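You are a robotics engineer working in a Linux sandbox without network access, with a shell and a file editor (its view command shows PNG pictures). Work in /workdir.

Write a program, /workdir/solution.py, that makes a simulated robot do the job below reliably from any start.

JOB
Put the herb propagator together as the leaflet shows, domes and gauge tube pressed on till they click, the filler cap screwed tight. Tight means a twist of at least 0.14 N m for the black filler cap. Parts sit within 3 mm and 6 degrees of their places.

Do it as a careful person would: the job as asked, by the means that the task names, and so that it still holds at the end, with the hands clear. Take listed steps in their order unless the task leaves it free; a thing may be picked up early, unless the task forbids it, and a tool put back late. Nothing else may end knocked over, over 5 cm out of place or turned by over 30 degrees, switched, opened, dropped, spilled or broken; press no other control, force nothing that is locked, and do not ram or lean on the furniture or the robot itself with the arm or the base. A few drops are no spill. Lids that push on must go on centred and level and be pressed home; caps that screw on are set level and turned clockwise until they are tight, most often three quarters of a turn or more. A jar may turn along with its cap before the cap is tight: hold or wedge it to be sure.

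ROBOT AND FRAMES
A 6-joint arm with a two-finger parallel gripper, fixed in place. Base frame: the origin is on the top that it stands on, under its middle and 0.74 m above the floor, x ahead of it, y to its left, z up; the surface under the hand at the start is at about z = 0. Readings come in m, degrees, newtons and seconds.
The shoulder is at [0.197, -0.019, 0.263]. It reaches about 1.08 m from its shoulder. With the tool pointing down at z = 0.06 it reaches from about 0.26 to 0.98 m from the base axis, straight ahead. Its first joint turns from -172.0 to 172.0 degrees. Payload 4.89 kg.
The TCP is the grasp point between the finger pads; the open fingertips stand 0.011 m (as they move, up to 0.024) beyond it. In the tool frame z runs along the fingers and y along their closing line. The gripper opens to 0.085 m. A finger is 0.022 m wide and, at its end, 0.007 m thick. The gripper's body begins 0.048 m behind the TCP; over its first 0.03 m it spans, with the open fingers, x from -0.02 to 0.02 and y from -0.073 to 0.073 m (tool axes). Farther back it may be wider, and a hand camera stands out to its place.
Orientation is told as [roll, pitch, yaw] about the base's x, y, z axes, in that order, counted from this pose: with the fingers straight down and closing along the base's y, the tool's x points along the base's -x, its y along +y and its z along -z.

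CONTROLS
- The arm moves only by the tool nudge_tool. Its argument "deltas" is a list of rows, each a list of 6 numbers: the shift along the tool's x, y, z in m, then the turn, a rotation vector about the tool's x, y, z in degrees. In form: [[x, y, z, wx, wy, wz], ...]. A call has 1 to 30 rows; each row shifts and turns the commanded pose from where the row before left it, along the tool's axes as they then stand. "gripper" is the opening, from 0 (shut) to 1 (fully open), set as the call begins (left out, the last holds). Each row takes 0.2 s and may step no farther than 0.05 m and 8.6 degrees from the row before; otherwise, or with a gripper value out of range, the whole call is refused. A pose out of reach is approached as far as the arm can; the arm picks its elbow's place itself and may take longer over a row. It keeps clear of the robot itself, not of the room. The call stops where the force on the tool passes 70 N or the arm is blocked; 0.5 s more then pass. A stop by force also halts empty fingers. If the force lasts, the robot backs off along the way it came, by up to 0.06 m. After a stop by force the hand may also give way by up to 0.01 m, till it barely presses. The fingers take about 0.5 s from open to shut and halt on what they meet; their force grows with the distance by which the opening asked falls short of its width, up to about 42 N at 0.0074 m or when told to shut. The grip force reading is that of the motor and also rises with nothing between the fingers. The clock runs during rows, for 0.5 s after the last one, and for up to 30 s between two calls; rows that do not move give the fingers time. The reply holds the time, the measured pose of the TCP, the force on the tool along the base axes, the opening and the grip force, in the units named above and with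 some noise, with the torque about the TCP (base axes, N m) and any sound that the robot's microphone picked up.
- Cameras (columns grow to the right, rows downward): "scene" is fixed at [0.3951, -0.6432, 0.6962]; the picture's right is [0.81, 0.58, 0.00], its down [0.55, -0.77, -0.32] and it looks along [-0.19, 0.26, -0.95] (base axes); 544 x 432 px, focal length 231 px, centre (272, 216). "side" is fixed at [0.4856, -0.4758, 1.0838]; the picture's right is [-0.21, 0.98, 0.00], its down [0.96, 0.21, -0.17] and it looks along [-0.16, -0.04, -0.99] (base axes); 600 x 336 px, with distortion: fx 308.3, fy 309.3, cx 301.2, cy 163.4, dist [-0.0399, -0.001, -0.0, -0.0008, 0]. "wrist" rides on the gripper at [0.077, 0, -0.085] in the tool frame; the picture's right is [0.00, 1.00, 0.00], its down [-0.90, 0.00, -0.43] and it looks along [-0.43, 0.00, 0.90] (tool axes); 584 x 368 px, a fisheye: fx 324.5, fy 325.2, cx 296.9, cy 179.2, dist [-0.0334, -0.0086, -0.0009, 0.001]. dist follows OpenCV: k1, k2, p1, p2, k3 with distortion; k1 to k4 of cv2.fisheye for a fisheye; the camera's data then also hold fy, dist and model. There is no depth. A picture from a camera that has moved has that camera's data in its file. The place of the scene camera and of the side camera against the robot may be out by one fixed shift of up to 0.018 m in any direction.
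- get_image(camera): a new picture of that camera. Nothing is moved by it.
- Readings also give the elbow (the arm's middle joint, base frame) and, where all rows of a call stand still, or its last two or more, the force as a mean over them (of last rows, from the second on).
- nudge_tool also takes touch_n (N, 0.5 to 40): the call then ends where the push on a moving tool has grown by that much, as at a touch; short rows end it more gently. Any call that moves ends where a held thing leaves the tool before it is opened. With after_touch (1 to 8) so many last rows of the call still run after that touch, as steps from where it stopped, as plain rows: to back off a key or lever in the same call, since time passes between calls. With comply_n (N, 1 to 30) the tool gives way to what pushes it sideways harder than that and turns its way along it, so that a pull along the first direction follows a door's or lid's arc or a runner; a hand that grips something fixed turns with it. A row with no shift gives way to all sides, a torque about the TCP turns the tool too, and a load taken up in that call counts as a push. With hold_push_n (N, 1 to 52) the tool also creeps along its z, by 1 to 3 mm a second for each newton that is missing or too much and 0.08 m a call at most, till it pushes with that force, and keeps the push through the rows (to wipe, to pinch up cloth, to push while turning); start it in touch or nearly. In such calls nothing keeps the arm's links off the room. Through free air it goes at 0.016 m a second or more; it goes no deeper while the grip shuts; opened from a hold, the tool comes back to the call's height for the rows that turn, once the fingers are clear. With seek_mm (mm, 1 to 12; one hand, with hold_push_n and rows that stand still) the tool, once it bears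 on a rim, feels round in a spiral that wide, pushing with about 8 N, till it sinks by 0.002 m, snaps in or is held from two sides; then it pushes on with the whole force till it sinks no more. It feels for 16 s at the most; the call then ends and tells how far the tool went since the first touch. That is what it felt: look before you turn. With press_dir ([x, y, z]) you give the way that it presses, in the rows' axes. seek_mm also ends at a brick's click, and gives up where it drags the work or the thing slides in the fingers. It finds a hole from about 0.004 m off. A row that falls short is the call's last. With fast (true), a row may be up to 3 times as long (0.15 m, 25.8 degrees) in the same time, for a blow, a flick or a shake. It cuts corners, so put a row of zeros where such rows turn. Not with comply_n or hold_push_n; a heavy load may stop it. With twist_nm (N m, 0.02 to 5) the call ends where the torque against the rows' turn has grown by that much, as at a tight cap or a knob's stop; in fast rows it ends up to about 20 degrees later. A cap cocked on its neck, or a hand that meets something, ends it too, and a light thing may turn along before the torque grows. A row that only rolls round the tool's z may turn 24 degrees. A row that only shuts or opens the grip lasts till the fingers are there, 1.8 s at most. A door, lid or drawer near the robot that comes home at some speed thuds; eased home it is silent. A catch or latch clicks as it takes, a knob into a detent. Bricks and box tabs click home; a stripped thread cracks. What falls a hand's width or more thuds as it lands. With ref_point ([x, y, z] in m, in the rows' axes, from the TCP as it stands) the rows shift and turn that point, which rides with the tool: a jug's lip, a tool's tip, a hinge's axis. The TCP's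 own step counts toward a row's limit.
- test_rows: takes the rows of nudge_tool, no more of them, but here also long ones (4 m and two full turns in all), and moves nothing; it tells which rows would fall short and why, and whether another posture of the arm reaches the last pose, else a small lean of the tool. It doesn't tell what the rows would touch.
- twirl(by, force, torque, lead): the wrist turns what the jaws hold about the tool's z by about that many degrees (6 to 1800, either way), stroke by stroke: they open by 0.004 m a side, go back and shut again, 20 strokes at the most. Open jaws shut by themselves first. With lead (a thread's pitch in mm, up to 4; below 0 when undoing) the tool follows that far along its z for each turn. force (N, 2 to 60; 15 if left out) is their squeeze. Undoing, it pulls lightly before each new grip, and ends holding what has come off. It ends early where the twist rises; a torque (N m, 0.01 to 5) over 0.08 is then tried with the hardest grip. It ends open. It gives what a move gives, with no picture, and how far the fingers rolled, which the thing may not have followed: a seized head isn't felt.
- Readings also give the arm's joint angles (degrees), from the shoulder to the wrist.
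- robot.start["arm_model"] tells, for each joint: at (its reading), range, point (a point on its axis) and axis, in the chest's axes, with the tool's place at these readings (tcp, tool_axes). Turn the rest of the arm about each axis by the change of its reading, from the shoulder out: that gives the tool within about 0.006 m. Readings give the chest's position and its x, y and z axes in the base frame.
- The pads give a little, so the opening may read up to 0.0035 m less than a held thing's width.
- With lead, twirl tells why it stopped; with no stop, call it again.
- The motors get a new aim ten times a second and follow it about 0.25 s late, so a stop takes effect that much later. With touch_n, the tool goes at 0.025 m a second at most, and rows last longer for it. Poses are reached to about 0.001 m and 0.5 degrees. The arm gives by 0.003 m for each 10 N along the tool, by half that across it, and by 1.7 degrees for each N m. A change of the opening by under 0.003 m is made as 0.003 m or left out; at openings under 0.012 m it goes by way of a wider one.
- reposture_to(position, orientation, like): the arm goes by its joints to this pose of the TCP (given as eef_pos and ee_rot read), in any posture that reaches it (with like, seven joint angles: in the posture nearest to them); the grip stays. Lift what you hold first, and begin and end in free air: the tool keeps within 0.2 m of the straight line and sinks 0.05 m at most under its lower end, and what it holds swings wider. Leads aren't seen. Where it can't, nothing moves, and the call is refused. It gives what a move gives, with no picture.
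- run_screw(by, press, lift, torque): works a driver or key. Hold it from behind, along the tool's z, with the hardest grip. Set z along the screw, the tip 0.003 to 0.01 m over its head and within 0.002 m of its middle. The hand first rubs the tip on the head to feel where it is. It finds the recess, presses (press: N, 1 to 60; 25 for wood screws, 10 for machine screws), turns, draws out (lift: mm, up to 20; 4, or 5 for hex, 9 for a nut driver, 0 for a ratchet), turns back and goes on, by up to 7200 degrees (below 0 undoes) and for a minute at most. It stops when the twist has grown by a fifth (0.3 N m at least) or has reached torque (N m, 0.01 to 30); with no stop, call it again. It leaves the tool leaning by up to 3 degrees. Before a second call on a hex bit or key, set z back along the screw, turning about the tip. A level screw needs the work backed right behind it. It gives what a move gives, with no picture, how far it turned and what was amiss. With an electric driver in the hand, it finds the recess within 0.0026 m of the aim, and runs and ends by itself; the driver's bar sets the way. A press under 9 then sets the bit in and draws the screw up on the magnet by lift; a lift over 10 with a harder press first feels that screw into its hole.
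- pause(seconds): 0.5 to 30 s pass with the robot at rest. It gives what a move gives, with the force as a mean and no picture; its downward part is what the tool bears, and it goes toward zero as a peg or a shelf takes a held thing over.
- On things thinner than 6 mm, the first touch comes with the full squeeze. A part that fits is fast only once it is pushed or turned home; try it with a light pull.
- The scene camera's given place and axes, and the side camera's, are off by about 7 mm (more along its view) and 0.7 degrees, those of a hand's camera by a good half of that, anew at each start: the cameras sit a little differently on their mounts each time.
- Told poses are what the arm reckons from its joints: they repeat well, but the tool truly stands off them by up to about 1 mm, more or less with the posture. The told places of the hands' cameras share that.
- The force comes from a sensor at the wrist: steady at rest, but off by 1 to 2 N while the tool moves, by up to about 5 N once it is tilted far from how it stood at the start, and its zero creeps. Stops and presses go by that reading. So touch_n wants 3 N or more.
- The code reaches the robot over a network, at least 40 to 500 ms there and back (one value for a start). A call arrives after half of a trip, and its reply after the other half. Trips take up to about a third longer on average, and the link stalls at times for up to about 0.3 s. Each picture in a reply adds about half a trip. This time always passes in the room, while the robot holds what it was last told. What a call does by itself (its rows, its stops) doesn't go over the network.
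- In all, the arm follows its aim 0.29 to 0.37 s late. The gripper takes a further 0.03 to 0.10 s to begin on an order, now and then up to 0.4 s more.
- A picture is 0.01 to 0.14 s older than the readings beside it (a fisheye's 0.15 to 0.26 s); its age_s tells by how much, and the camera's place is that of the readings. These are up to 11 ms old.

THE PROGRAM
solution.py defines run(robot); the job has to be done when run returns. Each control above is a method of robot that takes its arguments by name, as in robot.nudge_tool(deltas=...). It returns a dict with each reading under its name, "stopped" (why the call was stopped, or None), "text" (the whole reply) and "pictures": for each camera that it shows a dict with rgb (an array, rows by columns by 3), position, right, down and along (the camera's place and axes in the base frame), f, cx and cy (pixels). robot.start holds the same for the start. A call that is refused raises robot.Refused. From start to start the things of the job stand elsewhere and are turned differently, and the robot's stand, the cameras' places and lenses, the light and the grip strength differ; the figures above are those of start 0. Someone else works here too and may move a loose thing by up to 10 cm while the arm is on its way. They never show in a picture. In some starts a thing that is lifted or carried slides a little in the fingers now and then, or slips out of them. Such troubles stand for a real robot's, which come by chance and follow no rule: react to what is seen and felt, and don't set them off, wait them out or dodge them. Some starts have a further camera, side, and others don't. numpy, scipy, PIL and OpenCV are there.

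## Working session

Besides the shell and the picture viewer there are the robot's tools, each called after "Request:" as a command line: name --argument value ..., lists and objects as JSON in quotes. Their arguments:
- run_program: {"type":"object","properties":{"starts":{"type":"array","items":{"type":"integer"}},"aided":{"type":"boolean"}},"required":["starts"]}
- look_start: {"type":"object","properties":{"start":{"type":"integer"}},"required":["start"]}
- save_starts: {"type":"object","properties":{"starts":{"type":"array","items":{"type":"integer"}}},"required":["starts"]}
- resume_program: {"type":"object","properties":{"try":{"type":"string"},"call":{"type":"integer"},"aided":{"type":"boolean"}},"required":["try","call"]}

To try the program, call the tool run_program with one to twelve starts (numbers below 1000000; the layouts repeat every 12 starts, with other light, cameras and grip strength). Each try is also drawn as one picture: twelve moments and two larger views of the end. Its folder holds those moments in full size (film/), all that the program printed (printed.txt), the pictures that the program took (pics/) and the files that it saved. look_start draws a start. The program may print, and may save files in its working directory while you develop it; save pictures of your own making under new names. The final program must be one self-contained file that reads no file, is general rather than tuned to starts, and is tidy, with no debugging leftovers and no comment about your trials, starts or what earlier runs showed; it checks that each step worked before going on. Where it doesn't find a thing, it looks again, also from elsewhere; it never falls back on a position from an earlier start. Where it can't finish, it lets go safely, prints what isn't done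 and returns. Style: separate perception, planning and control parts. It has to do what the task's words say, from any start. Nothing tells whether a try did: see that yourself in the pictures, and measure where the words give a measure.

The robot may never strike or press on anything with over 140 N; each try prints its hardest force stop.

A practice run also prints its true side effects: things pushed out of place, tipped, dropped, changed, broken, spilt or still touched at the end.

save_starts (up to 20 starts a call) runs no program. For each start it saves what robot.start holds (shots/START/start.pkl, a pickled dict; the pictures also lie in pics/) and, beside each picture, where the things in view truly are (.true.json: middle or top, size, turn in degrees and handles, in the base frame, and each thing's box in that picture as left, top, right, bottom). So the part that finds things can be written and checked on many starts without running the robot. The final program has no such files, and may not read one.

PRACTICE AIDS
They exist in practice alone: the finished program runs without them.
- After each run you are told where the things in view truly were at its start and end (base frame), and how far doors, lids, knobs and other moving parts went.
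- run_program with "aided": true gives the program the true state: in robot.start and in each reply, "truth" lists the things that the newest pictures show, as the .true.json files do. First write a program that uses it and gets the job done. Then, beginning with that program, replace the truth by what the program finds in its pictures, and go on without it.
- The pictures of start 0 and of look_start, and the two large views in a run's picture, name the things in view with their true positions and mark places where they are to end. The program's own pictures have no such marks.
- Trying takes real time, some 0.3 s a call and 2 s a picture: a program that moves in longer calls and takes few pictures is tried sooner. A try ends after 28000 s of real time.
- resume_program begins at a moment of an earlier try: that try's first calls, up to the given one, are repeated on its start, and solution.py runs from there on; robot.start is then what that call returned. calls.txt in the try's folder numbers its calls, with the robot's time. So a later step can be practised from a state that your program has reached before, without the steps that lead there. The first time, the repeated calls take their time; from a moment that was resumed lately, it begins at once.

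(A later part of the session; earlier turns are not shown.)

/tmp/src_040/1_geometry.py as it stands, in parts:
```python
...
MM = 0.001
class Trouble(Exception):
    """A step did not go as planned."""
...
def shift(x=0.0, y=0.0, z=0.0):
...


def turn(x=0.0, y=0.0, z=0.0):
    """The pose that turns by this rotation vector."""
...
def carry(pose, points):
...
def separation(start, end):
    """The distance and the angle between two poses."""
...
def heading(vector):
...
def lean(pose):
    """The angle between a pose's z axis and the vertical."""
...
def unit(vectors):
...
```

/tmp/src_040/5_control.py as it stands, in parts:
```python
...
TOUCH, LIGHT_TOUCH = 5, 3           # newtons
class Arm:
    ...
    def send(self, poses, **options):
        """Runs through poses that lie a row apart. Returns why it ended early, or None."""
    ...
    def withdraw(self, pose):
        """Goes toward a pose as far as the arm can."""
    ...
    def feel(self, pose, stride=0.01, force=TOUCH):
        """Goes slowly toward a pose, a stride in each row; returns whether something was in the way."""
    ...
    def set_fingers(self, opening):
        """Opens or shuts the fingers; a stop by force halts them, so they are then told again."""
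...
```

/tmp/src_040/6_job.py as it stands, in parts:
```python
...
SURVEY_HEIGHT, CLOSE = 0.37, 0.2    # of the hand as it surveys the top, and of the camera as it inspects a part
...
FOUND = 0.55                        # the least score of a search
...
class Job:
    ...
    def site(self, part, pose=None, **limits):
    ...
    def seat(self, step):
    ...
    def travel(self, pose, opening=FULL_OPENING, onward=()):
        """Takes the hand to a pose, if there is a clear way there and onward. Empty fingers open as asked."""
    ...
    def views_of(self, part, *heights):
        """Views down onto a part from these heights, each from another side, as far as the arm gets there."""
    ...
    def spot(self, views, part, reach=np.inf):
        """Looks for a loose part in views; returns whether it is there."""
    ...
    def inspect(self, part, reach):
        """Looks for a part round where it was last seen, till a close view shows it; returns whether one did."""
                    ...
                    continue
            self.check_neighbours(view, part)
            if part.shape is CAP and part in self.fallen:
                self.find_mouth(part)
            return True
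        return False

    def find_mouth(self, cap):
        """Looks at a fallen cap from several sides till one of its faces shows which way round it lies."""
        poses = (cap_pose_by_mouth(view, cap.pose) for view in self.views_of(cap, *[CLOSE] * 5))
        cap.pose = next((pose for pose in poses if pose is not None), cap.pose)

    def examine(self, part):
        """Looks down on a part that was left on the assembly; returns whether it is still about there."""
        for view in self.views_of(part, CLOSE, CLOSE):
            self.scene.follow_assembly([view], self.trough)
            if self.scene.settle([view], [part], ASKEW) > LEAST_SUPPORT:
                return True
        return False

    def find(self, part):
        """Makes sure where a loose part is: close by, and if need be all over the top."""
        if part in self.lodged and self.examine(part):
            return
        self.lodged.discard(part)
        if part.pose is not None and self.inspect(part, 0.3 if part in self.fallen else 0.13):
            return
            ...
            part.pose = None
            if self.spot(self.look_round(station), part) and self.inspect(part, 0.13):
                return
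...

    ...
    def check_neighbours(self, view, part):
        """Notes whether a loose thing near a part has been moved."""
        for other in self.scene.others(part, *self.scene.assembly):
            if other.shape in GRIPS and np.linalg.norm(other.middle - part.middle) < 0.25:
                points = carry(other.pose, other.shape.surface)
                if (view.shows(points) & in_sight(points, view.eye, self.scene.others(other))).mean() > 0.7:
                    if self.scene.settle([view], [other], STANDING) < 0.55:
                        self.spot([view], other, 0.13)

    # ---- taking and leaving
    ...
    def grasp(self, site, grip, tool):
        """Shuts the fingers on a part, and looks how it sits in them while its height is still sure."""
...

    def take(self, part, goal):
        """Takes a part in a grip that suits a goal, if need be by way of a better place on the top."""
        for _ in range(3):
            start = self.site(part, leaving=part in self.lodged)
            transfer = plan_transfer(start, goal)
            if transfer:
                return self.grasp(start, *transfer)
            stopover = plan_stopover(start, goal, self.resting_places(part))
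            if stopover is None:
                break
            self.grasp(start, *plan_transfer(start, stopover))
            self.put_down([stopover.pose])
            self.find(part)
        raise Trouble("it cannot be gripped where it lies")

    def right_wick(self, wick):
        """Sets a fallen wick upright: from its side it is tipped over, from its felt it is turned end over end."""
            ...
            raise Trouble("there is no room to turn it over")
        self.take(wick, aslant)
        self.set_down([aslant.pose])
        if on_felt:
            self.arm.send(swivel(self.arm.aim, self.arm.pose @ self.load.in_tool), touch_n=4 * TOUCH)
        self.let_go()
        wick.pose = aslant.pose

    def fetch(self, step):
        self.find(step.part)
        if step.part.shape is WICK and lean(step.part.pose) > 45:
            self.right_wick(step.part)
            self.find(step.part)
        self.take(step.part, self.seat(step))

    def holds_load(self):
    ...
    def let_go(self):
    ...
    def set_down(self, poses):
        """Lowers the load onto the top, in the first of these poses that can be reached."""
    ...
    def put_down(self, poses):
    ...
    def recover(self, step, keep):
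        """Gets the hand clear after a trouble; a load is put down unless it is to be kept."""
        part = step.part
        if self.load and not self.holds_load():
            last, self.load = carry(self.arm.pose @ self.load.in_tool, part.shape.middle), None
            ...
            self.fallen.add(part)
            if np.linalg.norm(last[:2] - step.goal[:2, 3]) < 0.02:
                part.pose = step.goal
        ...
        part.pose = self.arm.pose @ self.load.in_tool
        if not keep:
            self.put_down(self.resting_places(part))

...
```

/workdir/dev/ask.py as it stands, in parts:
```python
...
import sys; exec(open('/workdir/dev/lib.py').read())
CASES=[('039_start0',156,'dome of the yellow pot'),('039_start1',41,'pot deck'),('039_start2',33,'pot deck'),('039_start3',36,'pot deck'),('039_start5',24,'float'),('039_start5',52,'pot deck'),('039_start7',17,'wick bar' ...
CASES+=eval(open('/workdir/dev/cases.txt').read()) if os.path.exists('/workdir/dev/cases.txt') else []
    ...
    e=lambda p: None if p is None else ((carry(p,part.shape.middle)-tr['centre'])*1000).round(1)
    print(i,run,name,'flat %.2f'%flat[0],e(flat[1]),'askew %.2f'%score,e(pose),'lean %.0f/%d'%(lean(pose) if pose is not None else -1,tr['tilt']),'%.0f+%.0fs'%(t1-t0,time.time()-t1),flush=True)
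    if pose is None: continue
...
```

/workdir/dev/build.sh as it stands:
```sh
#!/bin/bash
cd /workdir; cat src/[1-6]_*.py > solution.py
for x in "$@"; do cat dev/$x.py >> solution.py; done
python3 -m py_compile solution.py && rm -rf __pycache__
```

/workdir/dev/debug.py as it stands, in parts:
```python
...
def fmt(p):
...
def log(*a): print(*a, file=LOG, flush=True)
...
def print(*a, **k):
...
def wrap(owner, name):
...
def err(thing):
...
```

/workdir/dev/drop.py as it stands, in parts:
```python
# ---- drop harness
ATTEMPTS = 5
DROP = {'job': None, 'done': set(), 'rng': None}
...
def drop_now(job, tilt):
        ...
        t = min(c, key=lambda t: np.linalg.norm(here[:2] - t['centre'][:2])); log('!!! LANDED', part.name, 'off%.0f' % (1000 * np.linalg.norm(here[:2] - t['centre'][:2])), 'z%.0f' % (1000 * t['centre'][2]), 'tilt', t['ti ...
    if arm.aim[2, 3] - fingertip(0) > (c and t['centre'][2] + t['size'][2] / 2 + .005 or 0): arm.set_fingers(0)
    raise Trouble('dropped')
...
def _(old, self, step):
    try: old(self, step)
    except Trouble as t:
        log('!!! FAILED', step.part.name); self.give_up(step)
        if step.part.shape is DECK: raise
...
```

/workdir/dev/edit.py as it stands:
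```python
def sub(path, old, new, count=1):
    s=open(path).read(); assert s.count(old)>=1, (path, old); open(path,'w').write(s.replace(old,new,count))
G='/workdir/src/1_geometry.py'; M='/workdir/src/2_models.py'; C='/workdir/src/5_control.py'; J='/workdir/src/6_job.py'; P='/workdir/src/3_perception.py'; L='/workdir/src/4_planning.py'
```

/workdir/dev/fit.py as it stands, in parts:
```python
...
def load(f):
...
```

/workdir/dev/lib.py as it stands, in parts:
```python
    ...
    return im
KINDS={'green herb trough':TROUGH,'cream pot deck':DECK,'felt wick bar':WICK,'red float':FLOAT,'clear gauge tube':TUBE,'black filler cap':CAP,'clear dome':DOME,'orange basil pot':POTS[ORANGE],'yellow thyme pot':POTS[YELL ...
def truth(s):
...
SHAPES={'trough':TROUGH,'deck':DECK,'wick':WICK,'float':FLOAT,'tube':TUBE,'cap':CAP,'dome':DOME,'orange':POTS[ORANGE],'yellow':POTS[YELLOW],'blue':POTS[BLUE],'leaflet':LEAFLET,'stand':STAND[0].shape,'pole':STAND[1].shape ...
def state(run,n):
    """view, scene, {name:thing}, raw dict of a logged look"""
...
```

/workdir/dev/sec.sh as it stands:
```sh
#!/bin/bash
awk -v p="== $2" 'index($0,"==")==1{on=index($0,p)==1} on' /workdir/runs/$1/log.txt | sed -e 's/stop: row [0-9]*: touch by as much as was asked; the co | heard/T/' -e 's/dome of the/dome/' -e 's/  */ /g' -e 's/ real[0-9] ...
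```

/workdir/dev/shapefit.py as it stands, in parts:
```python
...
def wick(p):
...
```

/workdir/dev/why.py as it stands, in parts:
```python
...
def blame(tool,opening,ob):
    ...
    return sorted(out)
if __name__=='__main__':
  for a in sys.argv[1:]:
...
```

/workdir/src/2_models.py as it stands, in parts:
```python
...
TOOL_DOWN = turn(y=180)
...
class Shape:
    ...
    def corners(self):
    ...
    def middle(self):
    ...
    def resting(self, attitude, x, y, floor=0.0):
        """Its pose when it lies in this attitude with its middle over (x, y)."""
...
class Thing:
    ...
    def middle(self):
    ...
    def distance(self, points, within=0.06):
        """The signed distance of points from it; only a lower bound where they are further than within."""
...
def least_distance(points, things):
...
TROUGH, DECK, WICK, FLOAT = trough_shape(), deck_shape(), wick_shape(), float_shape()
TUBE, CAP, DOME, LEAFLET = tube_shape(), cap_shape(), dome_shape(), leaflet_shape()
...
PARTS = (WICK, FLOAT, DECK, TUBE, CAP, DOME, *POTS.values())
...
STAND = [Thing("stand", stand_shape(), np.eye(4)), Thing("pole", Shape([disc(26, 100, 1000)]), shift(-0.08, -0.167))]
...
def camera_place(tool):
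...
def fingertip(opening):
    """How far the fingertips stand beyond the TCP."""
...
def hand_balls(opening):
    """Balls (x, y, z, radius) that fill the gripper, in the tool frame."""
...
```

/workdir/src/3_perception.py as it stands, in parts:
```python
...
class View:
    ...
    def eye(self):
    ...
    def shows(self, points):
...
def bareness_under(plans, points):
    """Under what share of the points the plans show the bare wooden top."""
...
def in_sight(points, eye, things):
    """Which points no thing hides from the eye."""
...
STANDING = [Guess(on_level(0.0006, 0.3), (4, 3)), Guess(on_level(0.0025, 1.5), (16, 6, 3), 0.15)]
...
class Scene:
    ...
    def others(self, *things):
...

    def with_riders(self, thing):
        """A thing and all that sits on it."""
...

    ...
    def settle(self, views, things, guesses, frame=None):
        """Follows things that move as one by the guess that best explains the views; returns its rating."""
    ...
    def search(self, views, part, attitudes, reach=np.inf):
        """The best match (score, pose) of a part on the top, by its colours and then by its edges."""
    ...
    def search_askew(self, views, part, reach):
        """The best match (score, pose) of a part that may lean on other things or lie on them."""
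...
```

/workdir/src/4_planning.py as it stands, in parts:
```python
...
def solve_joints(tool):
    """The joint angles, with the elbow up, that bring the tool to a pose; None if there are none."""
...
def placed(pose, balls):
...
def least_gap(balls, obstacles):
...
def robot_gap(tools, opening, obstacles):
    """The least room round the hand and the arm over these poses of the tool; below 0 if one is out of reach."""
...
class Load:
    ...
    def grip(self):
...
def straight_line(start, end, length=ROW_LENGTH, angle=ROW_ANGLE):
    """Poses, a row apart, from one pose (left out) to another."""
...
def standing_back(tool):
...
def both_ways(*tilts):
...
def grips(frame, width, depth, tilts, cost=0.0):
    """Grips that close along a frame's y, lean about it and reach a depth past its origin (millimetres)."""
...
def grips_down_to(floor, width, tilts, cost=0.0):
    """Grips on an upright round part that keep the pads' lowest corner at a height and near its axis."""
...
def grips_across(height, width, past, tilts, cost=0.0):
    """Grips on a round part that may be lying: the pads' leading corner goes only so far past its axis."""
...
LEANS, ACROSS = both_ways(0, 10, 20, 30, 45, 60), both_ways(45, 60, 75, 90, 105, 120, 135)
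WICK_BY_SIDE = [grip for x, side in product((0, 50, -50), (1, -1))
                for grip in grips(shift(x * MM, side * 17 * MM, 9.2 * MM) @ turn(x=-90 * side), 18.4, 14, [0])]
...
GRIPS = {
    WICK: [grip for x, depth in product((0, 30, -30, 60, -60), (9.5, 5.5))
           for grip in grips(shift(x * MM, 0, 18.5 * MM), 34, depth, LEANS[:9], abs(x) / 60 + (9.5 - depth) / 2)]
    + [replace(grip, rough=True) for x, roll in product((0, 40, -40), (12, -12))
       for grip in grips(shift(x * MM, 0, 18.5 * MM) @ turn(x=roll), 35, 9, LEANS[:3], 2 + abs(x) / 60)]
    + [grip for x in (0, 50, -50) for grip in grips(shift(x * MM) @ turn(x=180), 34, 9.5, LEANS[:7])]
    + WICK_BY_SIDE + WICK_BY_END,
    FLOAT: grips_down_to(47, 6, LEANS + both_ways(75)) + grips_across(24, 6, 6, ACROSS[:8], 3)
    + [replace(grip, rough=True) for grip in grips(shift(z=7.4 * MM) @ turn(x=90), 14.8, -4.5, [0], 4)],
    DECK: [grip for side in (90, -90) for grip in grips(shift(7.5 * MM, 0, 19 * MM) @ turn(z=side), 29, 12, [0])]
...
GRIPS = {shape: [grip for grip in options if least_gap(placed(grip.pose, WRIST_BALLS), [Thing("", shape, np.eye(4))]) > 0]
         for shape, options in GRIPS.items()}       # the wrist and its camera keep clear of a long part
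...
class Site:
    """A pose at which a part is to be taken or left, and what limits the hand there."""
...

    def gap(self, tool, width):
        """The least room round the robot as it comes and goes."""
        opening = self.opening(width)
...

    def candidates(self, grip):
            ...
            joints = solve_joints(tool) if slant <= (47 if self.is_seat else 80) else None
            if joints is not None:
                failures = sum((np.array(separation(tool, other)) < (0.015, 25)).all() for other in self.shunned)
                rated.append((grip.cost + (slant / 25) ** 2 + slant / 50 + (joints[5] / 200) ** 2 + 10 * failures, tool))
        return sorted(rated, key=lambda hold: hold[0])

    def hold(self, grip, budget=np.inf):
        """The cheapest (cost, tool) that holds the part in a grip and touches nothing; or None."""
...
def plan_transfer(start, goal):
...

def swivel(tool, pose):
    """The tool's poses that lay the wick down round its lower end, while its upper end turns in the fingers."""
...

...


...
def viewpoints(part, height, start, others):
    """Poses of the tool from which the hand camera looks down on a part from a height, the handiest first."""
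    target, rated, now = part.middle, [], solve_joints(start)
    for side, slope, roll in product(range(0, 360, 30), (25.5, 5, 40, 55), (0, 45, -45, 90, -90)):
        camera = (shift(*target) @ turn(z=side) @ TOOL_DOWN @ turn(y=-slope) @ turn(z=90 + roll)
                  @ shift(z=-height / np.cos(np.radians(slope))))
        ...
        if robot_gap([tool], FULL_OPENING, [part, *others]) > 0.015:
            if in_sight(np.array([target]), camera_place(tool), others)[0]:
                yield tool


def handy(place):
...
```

View /workdir/dev/a.png

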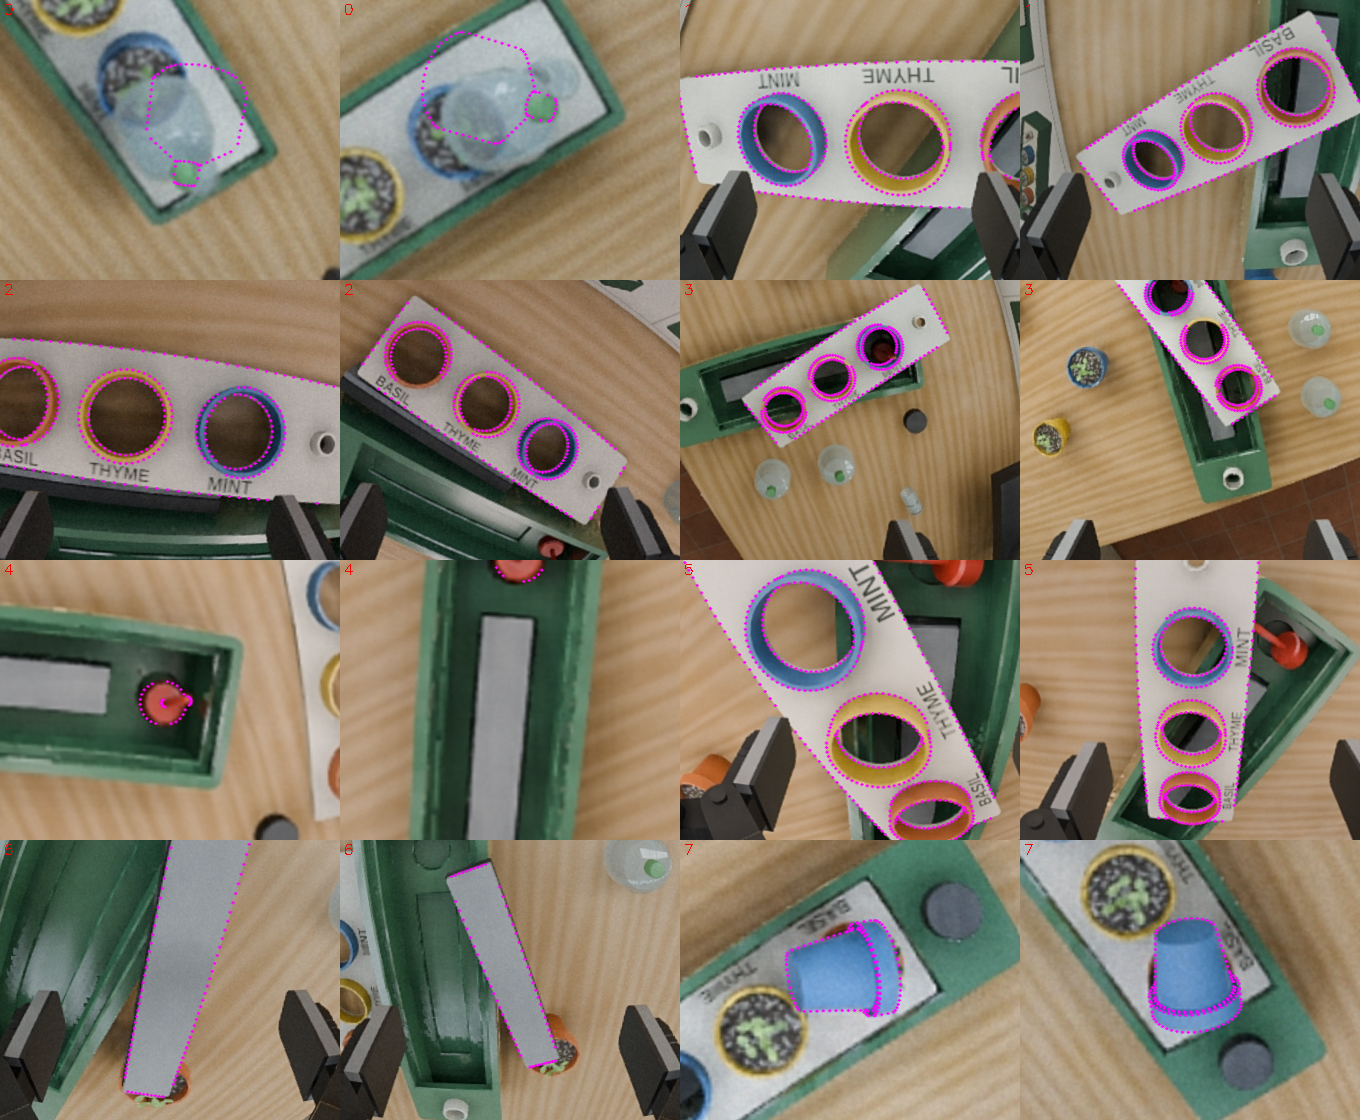

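```bash
cd /workdir; cat > dev/own.py <<'E'
exec(open('/workdir/dev/lib.py').read())
for name,shape in SHAPES.items():
    if shape not in GRIPS or name in('yellow','blue'): continue
    th=[Thing('',shape,np.eye(4))]; out=[]
    for i,g in enumerate(GRIPS[shape]):
        r=[1000*min(least_gap(placed(g.pose@shift(z=-b),hand_balls(round(min(.085,g.width+room),3))),th) for b in (0,.005,.01,.02,.03)) for room in (0.018,0.006)]
        if min(r)<0.5: out.append('%d(l%.0f):%.1f/%.1f'%(i,lean(g.pose@TOOL_DOWN),*r))
    print(name,len(GRIPS[shape]),' '.join(out))
E
python3 dev/own.py
```

```text
deck 55 
wick 132 
float 22 15(l60):-0.1/-0.3 16(l60):-0.1/-0.3 17(l75):-2.0/-2.1 18(l75):-2.0/-2.1 19(l90):-1.8/-1.8 20(l90):-1.8/-1.8
tube 36 
cap 18 
dome 29 
orange 25 
```

```bash
cd /workdir; PYTHONPATH=dev python3 - <<'E'
from edit import *
sub(L,'''    FLOAT: grips_down_to(47, 6, LEANS + both_ways(75)) + grips_across(24, 6, 6, ACROSS[:8], 3)
    + [replace(grip, rough=True) for grip in grips(shift(z=7.4 * MM) @ turn(x=90), 14.8, -4.5, [0], 4)],''',
'''    FLOAT: grips_down_to(47, 6, LEANS + both_ways(75)) + grips_across(30, 6, 5, ACROSS[:8], 3)
    + [replace(grip, rough=True) for grip in grips_down_to(3, 29.6, both_ways(30, 45, 60), 1)
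       + grips(shift(z=7.4 * MM) @ turn(x=90), 14.8, -4.5, [0], 4)],''')
sub(L,"for x, side in product((0, 50, -50), (1, -1))","for x, side in product((0, 40, -40, 70, -70), (1, -1))")
sub(L,'''            if joints is not None:
                failures = sum((np.array(separation(tool, other)) < (0.015, 25)).all() for other in self.shunned)
                rated.append((grip.cost + (slant / 25) ** 2 + slant / 50 + (joints[5] / 200) ** 2 + 10 * failures, tool))
''','''            if joints is not None and (self.is_seat or self.failures(tool) < 2):
                cost = grip.cost + (slant / 25) ** 2 + slant / 50 + (joints[5] / 200) ** 2
                rated.append((cost + 10 * self.failures(tool), tool))
''')
sub(L,'''    def gap(self, tool, width):
        """The least room round the robot as it comes and goes."""''','''    def failures(self, tool):
        return sum((np.array(separation(tool, other)) < (0.015, 25)).all() for other in self.shunned)

    def gap(self, tool, width):
        """The least room round the robot as it comes and goes."""''')
sub(L,'''def swivel(tool, pose):''','''def slides(site, plans):
    """Level shifts over the bare top that take a part to where it can be gripped, the most promising first."""
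    points, rated = carry(site.pose, site.part.shape.surface), []
    room = min(least_distance(points, site.obstacles), 0.002) - 0.0015
    for angle, length in product(range(0, 360, 20), (0.05, 0.1, 0.16)):
        slide = carry(turn(z=angle), (length, 0, 0))
        gaps = [least_distance(points + share * slide, site.obstacles) for share in np.linspace(0.1, 1, 10)]
        if min(gaps) > room and bareness_under(plans, points + slide) > 0.9:
            end = site.part.middle + slide
            rated.append((0.15 * length + 0.3 * np.linalg.norm(handy(end)[:2] - end[:2]) - min(gaps[-1], 0.06), slide))
    for _, slide in sorted(rated, key=lambda option: option[0]):
        if any(replace(site, pose=shift(*slide) @ site.pose).hold(grip, 9) for grip in GRIPS[site.part.shape]):
            yield slide


def plan_shove(site, plans):
    """The tool's poses (start, end) between which shut fingers push a part out of a cramped place; or None."""
    part, fingers = site.part, hand_balls(0.0)
    low, high = np.percentile(carry(site.pose, part.shape.corners)[:, 2], (0, 100))
    for slide in islice(slides(site, plans), 8):
        for slant, height, side, roll in product((0, 25, 45), (low + 0.008, (low + high) / 2), *[range(0, 360, 45)] * 2):
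            start = (shift(*part.middle[:2], height) @ turn(z=side) @ turn(y=slant) @ turn(z=roll) @ TOOL_DOWN
                     @ shift(z=-fingertip(0.0)))
            if side and not slant or solve_joints(start) is None:
                continue
            while least_gap(placed(start, fingers), [part]) < 0.003:
                start = shift(*-0.005 * unit(slide)) @ start
            end = shift(*slide) @ start
            if (not site.failures(start) and robot_gap([start, standing_back(start)], 0.0, [part, *site.obstacles]) > 0.002
                    and robot_gap([*straight_line(start, end, 0.02), standing_back(end)], 0.0, site.obstacles) > 0.002):
                return start, end
    return None


def swivel(tool, pose):''')
sub(L,'''    target, rated, now = part.middle, [], solve_joints(start)
''','''    target, rated, now = part.middle, [], solve_joints(start)
    beside = [other for other in others if in_sight(np.array([target]), target + (0, 0, height), [other])[0]]
''')
sub(L,"camera_place(tool), others)[0]:","camera_place(tool), beside)[0]:")

sub(J,'''            self.check_neighbours(view, part)
            if part.shape is CAP and part in self.fallen:
                self.find_mouth(part)
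            return True
        return False
''','''            self.check_neighbours(view, part)
            return True
        return False

    def inspect_all_round(self, part, is_seen):
        """Looks from several sides whether a part leans or lies on other things; returns whether it does."""
        views = list(self.views_of(part, *[CLOSE if is_seen else 0.28] * 3))
        if len(views) < 2:
            return False
        level, _ = self.scene.search(views, part, [], 0.0)
        score, pose = self.scene.search_askew(views, part, 0.03 if is_seen else 0.15)
        if score > max(FOUND, level + 0.06):
            part.pose = pose
        return part.pose is pose

    def pin_down(self, part, reach):
        """Finds just how a part lies round where it was last seen; returns whether it is there."""
        is_seen = self.inspect(part, reach)
        if part in self.fallen:
            is_seen |= self.inspect_all_round(part, is_seen)
            if is_seen and part.shape is CAP:
                self.find_mouth(part)
        return is_seen
''')
sub(J,'''self.inspect(part, 0.3 if part in self.fallen else 0.13):''','''self.pin_down(part, 0.3 if part in self.fallen else 0.13):''')
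sub(J,'''part) and self.inspect(part, 0.13):''','''part) and self.pin_down(part, 0.13):''')
sub(J,'''    def take(self, part, goal):
        """Takes a part in a grip that suits a goal, if need be by way of a better place on the top."""
        for _ in range(3):
            start = self.site(part, leaving=part in self.lodged)
            transfer = plan_transfer(start, goal)
            if transfer:
                return self.grasp(start, *transfer)
            stopover = plan_stopover(start, goal, self.resting_places(part))
            if stopover is None:
                break
            self.grasp(start, *plan_transfer(start, stopover))
            self.put_down([stopover.pose])
            self.find(part)
        raise Trouble("it cannot be gripped where it lies")
''','''    def shove(self, part):
        """Pushes a part with shut fingers out of a place where it cannot be gripped."""
        stroke = plan_shove(self.site(part), self.scene.plans)
        if stroke is None:
            raise Trouble("it cannot be gripped where it lies")
        start, end = stroke
        self.shunned.append(start)
        self.fallen.add(part)
        self.arm.set_fingers(0.0)
        if self.travel(standing_back(start), 0.0, stroke):
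            if not self.arm.feel(start):
                self.arm.feel(end)
                part.pose = shift(*(self.arm.pose - start)[:2, 3]) @ part.pose
            self.arm.withdraw(standing_back(self.arm.aim))

    def take(self, part, goal):
        """Takes a part in a grip that suits a goal, or else brings it to a better place; returns whether it is held."""
        for is_tight in (True,) if part in self.lodged else (False, True):
            start = self.site(part, leaving=is_tight)
            transfer = plan_transfer(start, goal)
            if transfer:
                self.grasp(start, *transfer)
                return True
            stopover = plan_stopover(start, goal, self.resting_places(part))
            if stopover:
                self.grasp(start, *plan_transfer(start, stopover))
                self.put_down([stopover.pose])
                return False
        self.shove(part)
        return False
''')
sub(J,'''        self.take(wick, aslant)
        self.set_down([aslant.pose])
        if on_felt:
            self.arm.send(swivel(self.arm.aim, self.arm.pose @ self.load.in_tool), touch_n=4 * TOUCH)
        self.let_go()
        wick.pose = aslant.pose

    def fetch(self, step):
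        self.find(step.part)
        if step.part.shape is WICK and lean(step.part.pose) > 45:
            self.right_wick(step.part)
            self.find(step.part)
        self.take(step.part, self.seat(step))
''','''        if self.take(wick, aslant):
            self.set_down([aslant.pose])
            if on_felt:
                self.arm.send(swivel(self.arm.aim, self.arm.pose @ self.load.in_tool), touch_n=4 * TOUCH)
            self.let_go()
            wick.pose = aslant.pose

    def fetch(self, step):
        for _ in range(4):
            self.find(step.part)
            if step.part.shape is WICK and lean(step.part.pose) > 45:
                self.right_wick(step.part)
            elif self.take(step.part, self.seat(step)):
                return
        raise Trouble("it does not come to lie where it can be gripped")
''')
E
cat >> dev/debug.py <<'E'
@wrap(Scene, 'search_askew')
def _(old, self, views, part, reach):
    t = time.time(); r = old(self, views, part, reach)
    log('    askew', part.name, len(views), '%.2f' % r[0], fmt(r[1]), err(Thing('', part.shape, r[1])), '%.1fs' % (time.time() - t)); return r
_plan_shove = plan_shove
def plan_shove(*a):
    t = time.time(); r = _plan_shove(*a); log('!!! SHOVE', r and (fmt(r[0]), fmt(r[1])), '%.1fs' % (time.time() - t)); return r
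E
python3 dev/own.py; cat > dev/shv.py <<'E'
exec(open('/workdir/dev/lib.py').read())
def attempt(sc,part,plans,goal):
    ob=sc.others(part); t=time.time(); out=[]
    for tight in (False,True):
        a=Site(part,part.pose,ob,leaving=tight); tr=plan_transfer(a,goal)
        so=None if tr else plan_stopover(a,goal,resting_places(part,[np.eye(4),*part.shape.rests],plans,ob))
        out.append('direct#%d'%GRIPS[part.shape].index(tr[0]) if tr else 'via#%d'%GRIPS[part.shape].index(plan_transfer(a,so)[0]) if so else 'none')
    t1=time.time(); r=plan_shove(Site(part,part.pose,ob),plans)
    print(part.name,fmt(part.pose),out,'shove',r and (fmt(r[0]),fmt(r[1])),'%.0f+%.0fs'%(t1-t,time.time()-t1),flush=True)
if __name__=='__main__':
  for run,n,name in [('039_start2',17,'wick bar'),('039_start9',99,'orange pot'),('039_start9',37,'float'),('039_start1',30,'float'),('039_start6',144,'dome of the yellow pot')]:
    v,sc,T,d=state(run,n); plans=[state(run,k)[0].plan for k in (1,2,3,4,n)]; part=T[name]
    s,p=sc.search([v],part,[np.eye(4)]+part.shape.rests,0.1); part.pose=p
    st={s.part.name:s for s in leaflet_steps(T['trough'])}[name]; st.base=T[st.base.name]
    attempt(sc,part,plans,Site(part,st.goal,sc.others(part),True,True))
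E
python3 dev/shv.py
```

```text
deck 55 
wick 136 
float 28 
tube 36 
cap 18 
dome 29 
orange 25 
wick bar (79.5 496.3 17.0 | h-94.4 lean90.0) ['none', 'none'] shove None 2+3s
orange pot (405.5 -557.8 17.1 | h-104.9 lean75.4) ['none', 'none'] shove ('(369.8 -636.3 32.2 | h180.0 lean0.0)', '(419.8 -549.7 32.2 | h180.0 lean0.0)') 7+1s
float (195.3 -357.0 17.7 | h-9.0 lean77.0) ['none', 'none'] shove None 2+7s
float (224.1 -158.5 17.7 | h107.8 lean77.0) ['none', 'none'] shove None 3+6s
dome of the yellow pot (307.1 -271.1 28.0 | h-67.4 lean88.0) ['via#10', 'via#11'] shove ('(286.5 -193.2 32.2 | h180.0 lean0.0)', '(303.9 -291.7 32.2 | h180.0 lean0.0)') 3+0s
```

```bash
cd /workdir; cat > dev/open.py <<'E'
exec(open('/workdir/dev/lib.py').read())
for name in sys.argv[1:]:
  shape=SHAPES[name]
  for att in [np.eye(4)]+shape.rests:
    for h in (0,90,180):
        part=Thing(name,shape,shape.resting(turn(z=h)@att,.55,-.1)); s=Site(part,part.pose,STAND); out=[]
        for i,g in enumerate(GRIPS[shape]):
            r=s.hold(g)
            if r: out.append('%d:%.0f(%.0f°,%.0f)'%(i,r[0],lean(r[1]@TOOL_DOWN),1000*s.gap(r[1],g.width)))
        print(name,'%.0f'%lean(att),h,len(out),' '.join(out[:9]))
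E
python3 dev/open.py float orange dome cap
```

```text
float 0 0 20 0:0(0°,37) 1:0(10°,38) 2:0(10°,37) 3:1(20°,30) 4:1(20°,21) 5:2(30°,30) 6:2(30°,38) 7:4(45°,36) 8:4(45°,37)
float 0 90 20 0:0(0°,37) 1:0(10°,38) 2:0(10°,37) 3:1(20°,30) 4:1(20°,21) 5:2(30°,30) 6:2(30°,38) 7:4(45°,36) 8:4(45°,37)
float 0 180 20 0:0(0°,37) 1:0(10°,38) 2:0(10°,37) 3:1(20°,30) 4:1(20°,21) 5:2(30°,30) 6:2(30°,38) 7:4(45°,36) 8:4(45°,37)
float 90 0 19 7:10(45°,1) 8:9(45°,1) 9:4(30°,2) 10:5(30°,2) 11:2(15°,4) 12:2(15°,4) 13:8(45°,10) 14:7(45°,10) 15:5(30°,10)
float 90 90 19 7:9(45°,1) 8:9(45°,1) 9:4(30°,2) 10:4(30°,2) 11:2(15°,4) 12:2(15°,4) 13:8(45°,10) 14:8(45°,10) 15:6(30°,10)
float 90 180 17 9:5(30°,2) 10:4(30°,2) 11:2(15°,4) 12:2(15°,4) 13:8(47°,6) 14:9(47°,6) 15:6(30°,10) 16:5(30°,10) 17:4(15°,10)
float 103 0 8 14:11(58°,4) 15:8(43°,4) 16:9(43°,4) 17:7(28°,4) 18:6(28°,4) 19:5(13°,4) 20:5(13°,4) 27:5(13°,16)
float 103 90 8 14:11(58°,4) 15:8(43°,4) 16:8(43°,4) 17:6(28°,4) 18:6(28°,4) 19:5(13°,4) 20:5(13°,4) 27:5(13°,16)
float 103 180 7 15:8(43°,4) 16:8(43°,4) 17:6(28°,4) 18:6(28°,4) 19:5(13°,4) 20:5(13°,4) 27:5(13°,16)
orange 0 0 14 0:0(0°,27) 1:0(10°,38) 2:0(10°,37) 3:1(20°,29) 4:1(20°,22) 5:2(30°,33) 6:2(30°,40) 7:4(45°,36) 8:4(45°,36)
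orange 0 90 14 0:0(0°,27) 1:0(10°,38) 2:0(10°,37) 3:1(20°,29) 4:1(20°,22) 5:2(30°,33) 6:2(30°,40) 7:4(45°,36) 8:4(45°,36)
orange 0 180 14 0:0(0°,27) 1:0(10°,38) 2:0(10°,37) 3:1(20°,29) 4:1(20°,22) 5:2(30°,33) 6:2(30°,40) 7:4(45°,36) 8:4(45°,36)
orange 75 0 20 2:9(65°,8) 3:6(55°,16) 5:4(45°,17) 6:5(45°,17) 7:3(30°,19) 8:2(30°,19) 9:1(15°,21) 10:1(15°,21) 11:1(0°,20)
orange 75 90 21 2:9(65°,8) 3:6(55°,16) 5:4(45°,17) 6:4(45°,17) 7:2(30°,19) 8:2(30°,19) 9:1(15°,21) 10:1(15°,21) 11:0(0°,23)
orange 75 180 17 7:2(30°,19) 8:3(30°,19) 9:1(15°,21) 10:1(15°,21) 11:0(0°,23) 12:1(0°,23) 13:4(15°,21) 14:4(15°,21) 15:3(0°,21)
orange 146 0 7 17:10(56°,8) 19:7(41°,10) 20:7(41°,10) 21:5(26°,13) 22:5(26°,13) 23:4(11°,18) 24:3(11°,18)
orange 146 90 7 17:10(56°,8) 19:7(41°,10) 20:7(41°,10) 21:5(26°,13) 22:5(26°,13) 23:4(11°,18) 24:4(11°,18)
orange 146 180 6 19:7(41°,10) 20:7(41°,10) 21:5(26°,13) 22:5(26°,13) 23:3(11°,18) 24:4(11°,18)
dome 0 0 18 0:0(0°,37) 1:0(10°,38) 2:0(10°,37) 3:1(20°,32) 4:1(20°,39) 5:2(30°,31) 6:2(30°,37) 7:4(45°,37) 8:4(45°,38)
dome 0 90 18 0:0(0°,37) 1:0(10°,38) 2:0(10°,37) 3:1(20°,32) 4:1(20°,39) 5:2(30°,31) 6:2(30°,37) 7:4(45°,37) 8:4(45°,38)
dome 0 180 18 0:0(0°,37) 1:0(10°,38) 2:0(10°,37) 3:1(20°,32) 4:1(20°,39) 5:2(30°,31) 6:2(30°,37) 7:4(45°,37) 8:4(45°,38)
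dome 92 0 23 5:8(62°,11) 7:5(47°,12) 8:5(47°,12) 9:2(32°,13) 10:3(32°,13) 11:2(17°,15) 12:1(17°,15) 13:9(47°,12) 14:9(47°,13)
dome 92 90 23 5:8(62°,11) 7:5(47°,12) 8:5(47°,12) 9:3(32°,13) 10:3(32°,13) 11:1(17°,15) 12:1(17°,15) 13:9(47°,12) 14:9(47°,13)
dome 92 180 22 7:9(54°,2) 8:9(54°,2) 9:3(32°,13) 10:2(32°,13) 11:1(17°,15) 12:1(17°,15) 13:9(47°,10) 14:9(47°,10) 15:7(32°,15)
dome 128 0 8 18:11(58°,14) 19:11(50°,4) 20:9(50°,14) 23:14(68°,6) 25:14(53°,2) 26:10(53°,12) 27:7(38°,17) 28:8(38°,17)
dome 128 90 8 18:11(58°,14) 19:10(50°,4) 20:9(50°,14) 23:14(68°,6) 25:13(53°,2) 26:10(53°,18) 27:7(38°,17) 28:7(38°,17)
dome 128 180 5 19:12(52°,2) 20:12(52°,3) 26:12(60°,5) 27:8(38°,17) 28:7(38°,17)
cap 0 0 10 0:1(0°,5) 1:1(10°,5) 2:1(10°,5) 3:2(20°,5) 4:2(20°,5) 5:3(30°,5) 6:3(30°,5) 7:5(45°,5) 8:5(45°,5)
cap 0 90 10 0:1(0°,5) 1:1(10°,5) 2:1(10°,5) 3:2(20°,5) 4:2(20°,5) 5:3(30°,5) 6:3(30°,5) 7:5(45°,5) 8:5(45°,5)
cap 0 180 10 0:1(0°,5) 1:1(10°,5) 2:1(10°,5) 3:2(20°,5) 4:2(20°,5) 5:3(30°,5) 6:3(30°,5) 7:5(45°,5) 8:5(45°,5)
cap 90 0 8 5:8(60°,4) 7:6(45°,4) 8:5(45°,4) 9:3(30°,6) 10:3(30°,6) 11:3(0°,12) 16:4(30°,6) 17:4(30°,6)
cap 90 90 11 5:8(60°,4) 7:5(45°,4) 8:6(45°,4) 9:3(30°,6) 10:3(30°,6) 11:3(0°,12) 12:9(60°,4) 14:7(45°,4) 15:6(45°,4)
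cap 90 180 8 9:3(30°,6) 10:3(30°,6) 11:4(0°,12) 12:9(60°,4) 14:7(45°,4) 15:6(45°,4) 16:4(30°,6) 17:4(30°,6)
```

```bash
cd /workdir; cat > dev/shv2.py <<'E'
exec(open('/workdir/dev/shv.py').read().split("if __name__")[0])
for run,n,name in [('039_start2',17,'wick bar'),('039_start9',37,'float'),('039_start1',30,'float')]:
    v,sc,T,d=state(run,n); plans=[state(run,k)[0].plan for k in (1,2,3,4,n)]; part=T[name]
    s,p=sc.search([v],part,[np.eye(4)]+part.shape.rests,0.1); part.pose=p; ob=sc.others(part); site=Site(part,p,ob)
    pts=carry(p,part.shape.surface); print(name,s,fmt(p),[(o.name,round(1000*o.distance(pts).min())) for o in ob if o.distance(pts).min()<.05])
    print(' holds',[(i,round(h[0])) for i,g in enumerate(GRIPS[part.shape]) for h in [site.hold(g)] if h], 'rest places',len(list(resting_places(part,[np.eye(4),*part.shape.rests],plans,ob))))
    sl=list(islice(slides(site,plans),8)); print(' slides',[(round(heading(x)),round(1000*np.linalg.norm(x))) for x in sl])
E
python3 dev/shv2.py
```

```text
wick bar 0.799057028624813 (79.5 496.3 17.0 | h-94.4 lean90.0) [('trough', 7), ('pot deck', 7)]
 holds [] rest places 36
 slides [(-100, 100), (-100, 160)]
float 0.8516566811918632 (195.3 -357.0 17.7 | h-9.0 lean77.0) [('trough', 35), ('dome of the orange pot', 10)]
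 holds [] rest places 102
 slides [(100, 50), (40, 100), (120, 50), (60, 50), (140, 50), (40, 50)]
float 0.4437525584938964 (224.1 -158.5 17.7 | h107.8 lean77.0) [('dome of the orange pot', 29), ('dome of the yellow pot', 0)]
 holds [] rest places 34
 slides [(80, 100), (80, 160), (100, 100), (60, 160), (60, 50), (80, 50), (40, 50), (100, 160)]
```

```bash
cd /workdir; cat > dev/shv2.py <<'E'
exec(open('/workdir/dev/why.py').read().split("if __name__")[0])
for run,n,name in [('039_start2',17,'wick bar'),('039_start9',37,'float'),('039_start1',29,'float')]:
    v,sc,T,d=state(run,n); plans=[state(run,k)[0].plan for k in (1,2,3,4,n)]; part=T[name]
    s,p=sc.search([v],part,[np.eye(4)]+part.shape.rests,0.1); part.pose=p; ob=sc.others(part); site=Site(part,p,ob); print(name,s)
    low, high = np.percentile(carry(site.pose, part.shape.corners)[:, 2], (0, 100)); c=carry(p,part.shape.paint[0][0].corners.mean(0))
    for slide in islice(slides(site,plans),5):
        res=[]
        for slant, height, side, roll in product((0, 25, 45), (low + 0.008, high-.01), *[range(0, 360, 45)] * 2):
            start = shift(*c[:2], height) @ turn(z=side) @ turn(y=slant) @ turn(z=roll) @ TOOL_DOWN @ shift(z=-fingertip(0.0))
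            if side and not slant or solve_joints(start) is None: continue
            while least_gap(placed(start, hand_balls(0.)), [part]) < 0.003: start = shift(*-0.005 * unit(slide)) @ start
            g=robot_gap([*straight_line(start,shift(*slide)@start,.02),start],0.,ob); res.append((g,slant,height,side,roll,start))
        g,*k,start=max(res,key=lambda r:r[0]); print('  ',round(heading(slide)),round(1000*np.linalg.norm(slide)),'%.1f'%(1000*g),np.round(k,3),fmt(start),[(round(1000*x[0]),*x[1:]) for x in blame(start,0.,ob)[:2]])
E
python3 dev/shv2.py
```

```text
wick bar 0.799057028624813
   -100 100 8.3 [ 45.      0.024 180.    270.   ] (63.3 606.0 41.1 | h-90.0 lean45.0) [(8, 'at', 'hand', 'trough'), (15, 'at', 'hand', 'pot deck')]
   -100 160 8.3 [ 45.      0.024 180.    270.   ] (63.3 606.0 41.1 | h-90.0 lean45.0) [(8, 'at', 'hand', 'trough'), (15, 'at', 'hand', 'pot deck')]
float 0.8516566811918632
   100 50 10.2 [0.    0.022 0.    0.   ] (193.4 -385.5 46.4 | h180.0 lean0.0) [(12, 'at', 'hand', 'dome of the orange pot'), (17, '-25', 'hand', 'dome of the orange pot')]
   40 100 -11.0 [ 25.      0.022   0.    135.   ] (175.5 -375.2 44.1 | h-47.8 lean25.0) [(-11, 'at', 'hand', 'dome of the orange pot'), (9, 'at', 'hand', 'trough')]
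   120 50 13.0 [0.    0.022 0.    0.   ] (203.2 -381.9 46.4 | h180.0 lean0.0) [(13, 'at', 'hand', 'trough'), (20, '-25', 'hand', 'trough')]
   60 50 -4.8 [ 25.      0.022 315.      0.   ] (182.9 -384.8 44.1 | h135.0 lean25.0) [(-5, 'at', 'hand', 'dome of the orange pot'), (11, '-25', 'hand', 'dome of the orange pot')]
   140 50 9.8 [0.    0.022 0.    0.   ] (207.4 -372.0 46.4 | h180.0 lean0.0) [(10, 'at', 'hand', 'trough'), (15, '-25', 'hand', 'trough')]
float 0.8555585791405805
   80 160 -14.4 [45.     0.022  0.    90.   ] (238.0 -195.8 39.3 | h-90.0 lean45.0) [(-14, 'at', 'hand', 'dome of the yellow pot'), (-11, 'at', 'hand', 'dome of the orange pot')]
   80 100 -14.4 [45.     0.022  0.    90.   ] (238.0 -195.8 39.3 | h-90.0 lean45.0) [(-14, 'at', 'hand', 'dome of the yellow pot'), (-11, 'at', 'hand', 'dome of the orange pot')]
   100 100 -5.4 [45.     0.022 45.    45.   ] (246.0 -198.5 39.3 | h-80.3 lean45.0) [(-5, 'at', 'hand', 'dome of the yellow pot'), (3, 'at', 'hand', 'dome of the orange pot')]
   60 160 -19.0 [ 25.      0.022 315.      0.   ] (220.8 -195.2 44.1 | h135.0 lean25.0) [(-19, 'at', 'hand', 'dome of the yellow pot'), (-2, '-25', 'hand', 'dome of the yellow pot')]
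   80 50 -14.4 [45.     0.022  0.    90.   ] (238.0 -195.8 39.3 | h-90.0 lean45.0) [(-14, 'at', 'hand', 'dome of the yellow pot'), (-11, 'at', 'hand', 'dome of the orange pot')]
```

```bash
cd /workdir; PYTHONPATH=dev python3 - <<'E'
from edit import *
sub(L,'''    low, high = np.percentile(carry(site.pose, part.shape.corners)[:, 2], (0, 100))
    for slide in islice(slides(site, plans), 8):
        for slant, height, side, roll in product((0, 25, 45), (low + 0.008, (low + high) / 2), *[range(0, 360, 45)] * 2):
            start = (shift(*part.middle[:2], height) @ turn(z=side) @ turn(y=slant) @ turn(z=roll) @ TOOL_DOWN
                     @ shift(z=-fingertip(0.0)))
            if side and not slant or solve_joints(start) is None:
                continue
''','''    body = carry(site.pose, part.shape.solids[0].corners)
    heights, angles = body[:, 2].min() + np.ptp(body[:, 2]) * np.array([0.4, 0.7]), range(0, 360, 45)
    for slide in islice(slides(site, plans), 12):
        for slant, height, side, roll in product((0, 25, 45), heights, angles, angles):
            start = (shift(*body[:, :2].mean(0), height) @ turn(z=side) @ turn(y=slant) @ turn(z=roll) @ TOOL_DOWN
                     @ shift(z=-fingertip(0.0)))
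            if side and not slant or solve_joints(start) is None:
                continue
''')
sub(J,'''    def take(self, part, goal):
        """Takes a part in a grip that suits a goal, or else brings it to a better place; returns whether it is held."""
''','''    def restage(self, start, goal):
        """Moves a part to a place on the top from which it can be taken to a goal; returns whether there is one."""
        stopover = plan_stopover(start, goal, self.resting_places(start.part))
        if stopover:
            self.grasp(start, *plan_transfer(start, stopover))
            self.put_down([stopover.pose])
        return bool(stopover)

    def take(self, part, goal):
        """Takes a part in a grip that suits a goal, or else makes that easier; returns whether it is held."""
''')
sub(J,'''            stopover = plan_stopover(start, goal, self.resting_places(part))
            if stopover:
                self.grasp(start, *plan_transfer(start, stopover))
                self.put_down([stopover.pose])
                return False
        self.shove(part)
        return False
''','''            if self.restage(start, goal):
                return False
        if not any(self.restage(site, site) for site in map(self.site, self.scene.neighbours(part, 0.04))):
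            self.shove(part)
        return False
''')
sub(J,'''        for other in self.scene.others(part, *self.scene.assembly):
            if other.shape in GRIPS and np.linalg.norm(other.middle - part.middle) < 0.25:
                points = carry(other.pose, other.shape.surface)
                if (view.shows(points) & in_sight(points, view.eye, self.scene.others(other))).mean() > 0.7:
                    if self.scene.settle([view], [other], STANDING) < 0.55:
                        self.spot([view], other, 0.13)
''','''        for other in self.scene.neighbours(part, 0.19):
            points = carry(other.pose, other.shape.surface)
            if (view.shows(points) & in_sight(points, view.eye, self.scene.others(other))).mean() > 0.7:
                if self.scene.settle([view], [other], STANDING) < 0.55:
                    self.spot([view], other, 0.13)
''')
sub(P,'''    def with_riders(self, thing):''','''    def neighbours(self, part, within):
        """The loose parts that come within a distance of a part, the nearest first."""
        points = carry(part.pose, part.shape.surface)
        gaps = {other: other.distance(points, within).min() for other in self.others(part, *self.assembly)}
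        return [other for other in sorted(gaps, key=gaps.get) if gaps[other] < within and other.shape in PARTS]

    def with_riders(self, thing):''')
sub(J,'''        part = step.part
        if self.load and not self.holds_load():''','''        part = self.load.thing if self.load else step.part
        if self.load and not self.holds_load():''')
sub(J,'''            if np.linalg.norm(last[:2] - step.goal[:2, 3]) < 0.02:''','''            if part is step.part and np.linalg.norm(last[:2] - step.goal[:2, 3]) < 0.02:''')
sub(J,'''        if not keep:
            self.put_down(''','''        if not keep or part is not step.part:
            self.put_down(''')
E
python3 dev/shv.py; for a in "1 pot deck" "2 wick" "3 pot deck" "5 float" "7 wick" "9 orange" "9 blue" "9 float" "1 float" "0 float"; do s=${a%% *}; p=${a#* }; echo -n "$s $p: "; dev/sec.sh 039_start$s "$p" | awk '/^ look/{l=$2} /DROP/{print "lastlook",l,$0; exit}'; done
```

```text
wick bar (79.5 496.3 17.0 | h-94.4 lean90.0) ['none', 'none'] shove None 2+3s
orange pot (405.5 -557.8 17.1 | h-104.9 lean75.4) ['none', 'none'] shove ('(368.0 -633.0 44.5 | h180.0 lean0.0)', '(418.0 -546.4 44.5 | h180.0 lean0.0)') 6+1s
float (195.3 -357.0 17.7 | h-9.0 lean77.0) ['none', 'none'] shove ('(193.4 -385.5 37.1 | h180.0 lean0.0)', '(184.7 -336.2 37.1 | h180.0 lean0.0)') 2+0s
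float (224.1 -158.5 17.7 | h107.8 lean77.0) ['none', 'none'] shove None 3+8s
dome of the yellow pot (307.1 -271.1 28.0 | h-67.4 lean88.0) ['via#10', 'via#11'] shove ('(288.5 -195.3 46.4 | h180.0 lean0.0)', '(305.9 -293.8 46.4 | h180.0 lean0.0)') 3+0s
1 pot deck: lastlook 40  DROP pot deck tilt9 (581.0 -319.7 93.4 | h-55.6 lean8.4) call 157
2 wick: lastlook 12  DROP wick bar tilt8 (92.7 502.1 95.9 | h90.8 lean7.6) call 39
3 pot deck: lastlook 35  DROP pot deck tilt5 (316.9 -451.6 103.3 | h-167.1 lean5.1) call 125
5 float: lastlook 23  DROP float tilt19 (297.4 -524.9 87.0 | h31.3 lean18.8) call 86
7 wick: lastlook 16  DROP wick bar tilt8 (325.2 -484.5 85.4 | h-70.7 lean8.1) call 56
9 orange: lastlook 95  DROP orange pot tilt18 (381.4 -540.5 87.9 | h-5.1 lean18.0) call 403
9 blue: lastlook 116  DROP blue pot tilt25 (284.1 -538.6 123.3 | h8.7 lean25.2) call 490
9 float: lastlook 33  DROP float tilt1 (234.6 -356.4 89.9 | h-0.0 lean1.1) call 129
1 float: lastlook 27  DROP float tilt23 (293.5 -130.9 105.5 | h21.8 lean22.4) call 104
0 float: lastlook 31  DROP float tilt33 (192.3 -395.7 91.7 | h4.4 lean33.4) call 112
```

```bash
cd /workdir; python3 - <<'E'
s=open('dev/drop.py').read()
s=s.replace("ATTEMPTS = 5","ATTEMPTS = 6")
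s=s.replace("""    try: old(self, step)
    except Trouble as t:
        log('!!! FAILED'""","""    if step.base not in self.scene.assembly: return
    try: old(self, step)
    except Trouble as t:
        log('!!! FAILED'""")
s=s.replace("    if arm.aim[2, 3] - fingertip(0) >","    if arm.aim[2, 3] - fingertip(0) >")
open('dev/drop.py','w').write(s)
E
cat > dev/fails.sh <<'E'
#!/bin/bash
# fails.sh NNN : per-start drop outcomes, with the troubles of steps that needed more than one retry
for d in /workdir/runs/$1_start*; do echo "=== ${d##*_start} drops $(grep -c LANDED $d/log.txt) failed $(grep -c FAILED $d/log.txt)"; grep -E '^!!!|^==|DROP| askew ' $d/log.txt | cut -c1-120 | grep -v dropped | sed -e 's/dome of the/dome/g' -e 's/the arm stopped on its way (stopped in row [0-9]*: //' | awk '{ if ($0==p) {n++} else { if (n) print "      (x" n+1 ")"; print; n=0 } p=$0 }' | awk '/^==/{if(bad)printf "%s",buf; buf=""; bad=0; next} !/ askew /{buf=buf $0 "\n"} /^!!!/&&!/LANDED/{bad=1} END{if(bad)printf "%s",buf}'; done
E
chmod +x dev/fails.sh; dev/build.sh debug drop d3
```

```text
(no output)
```

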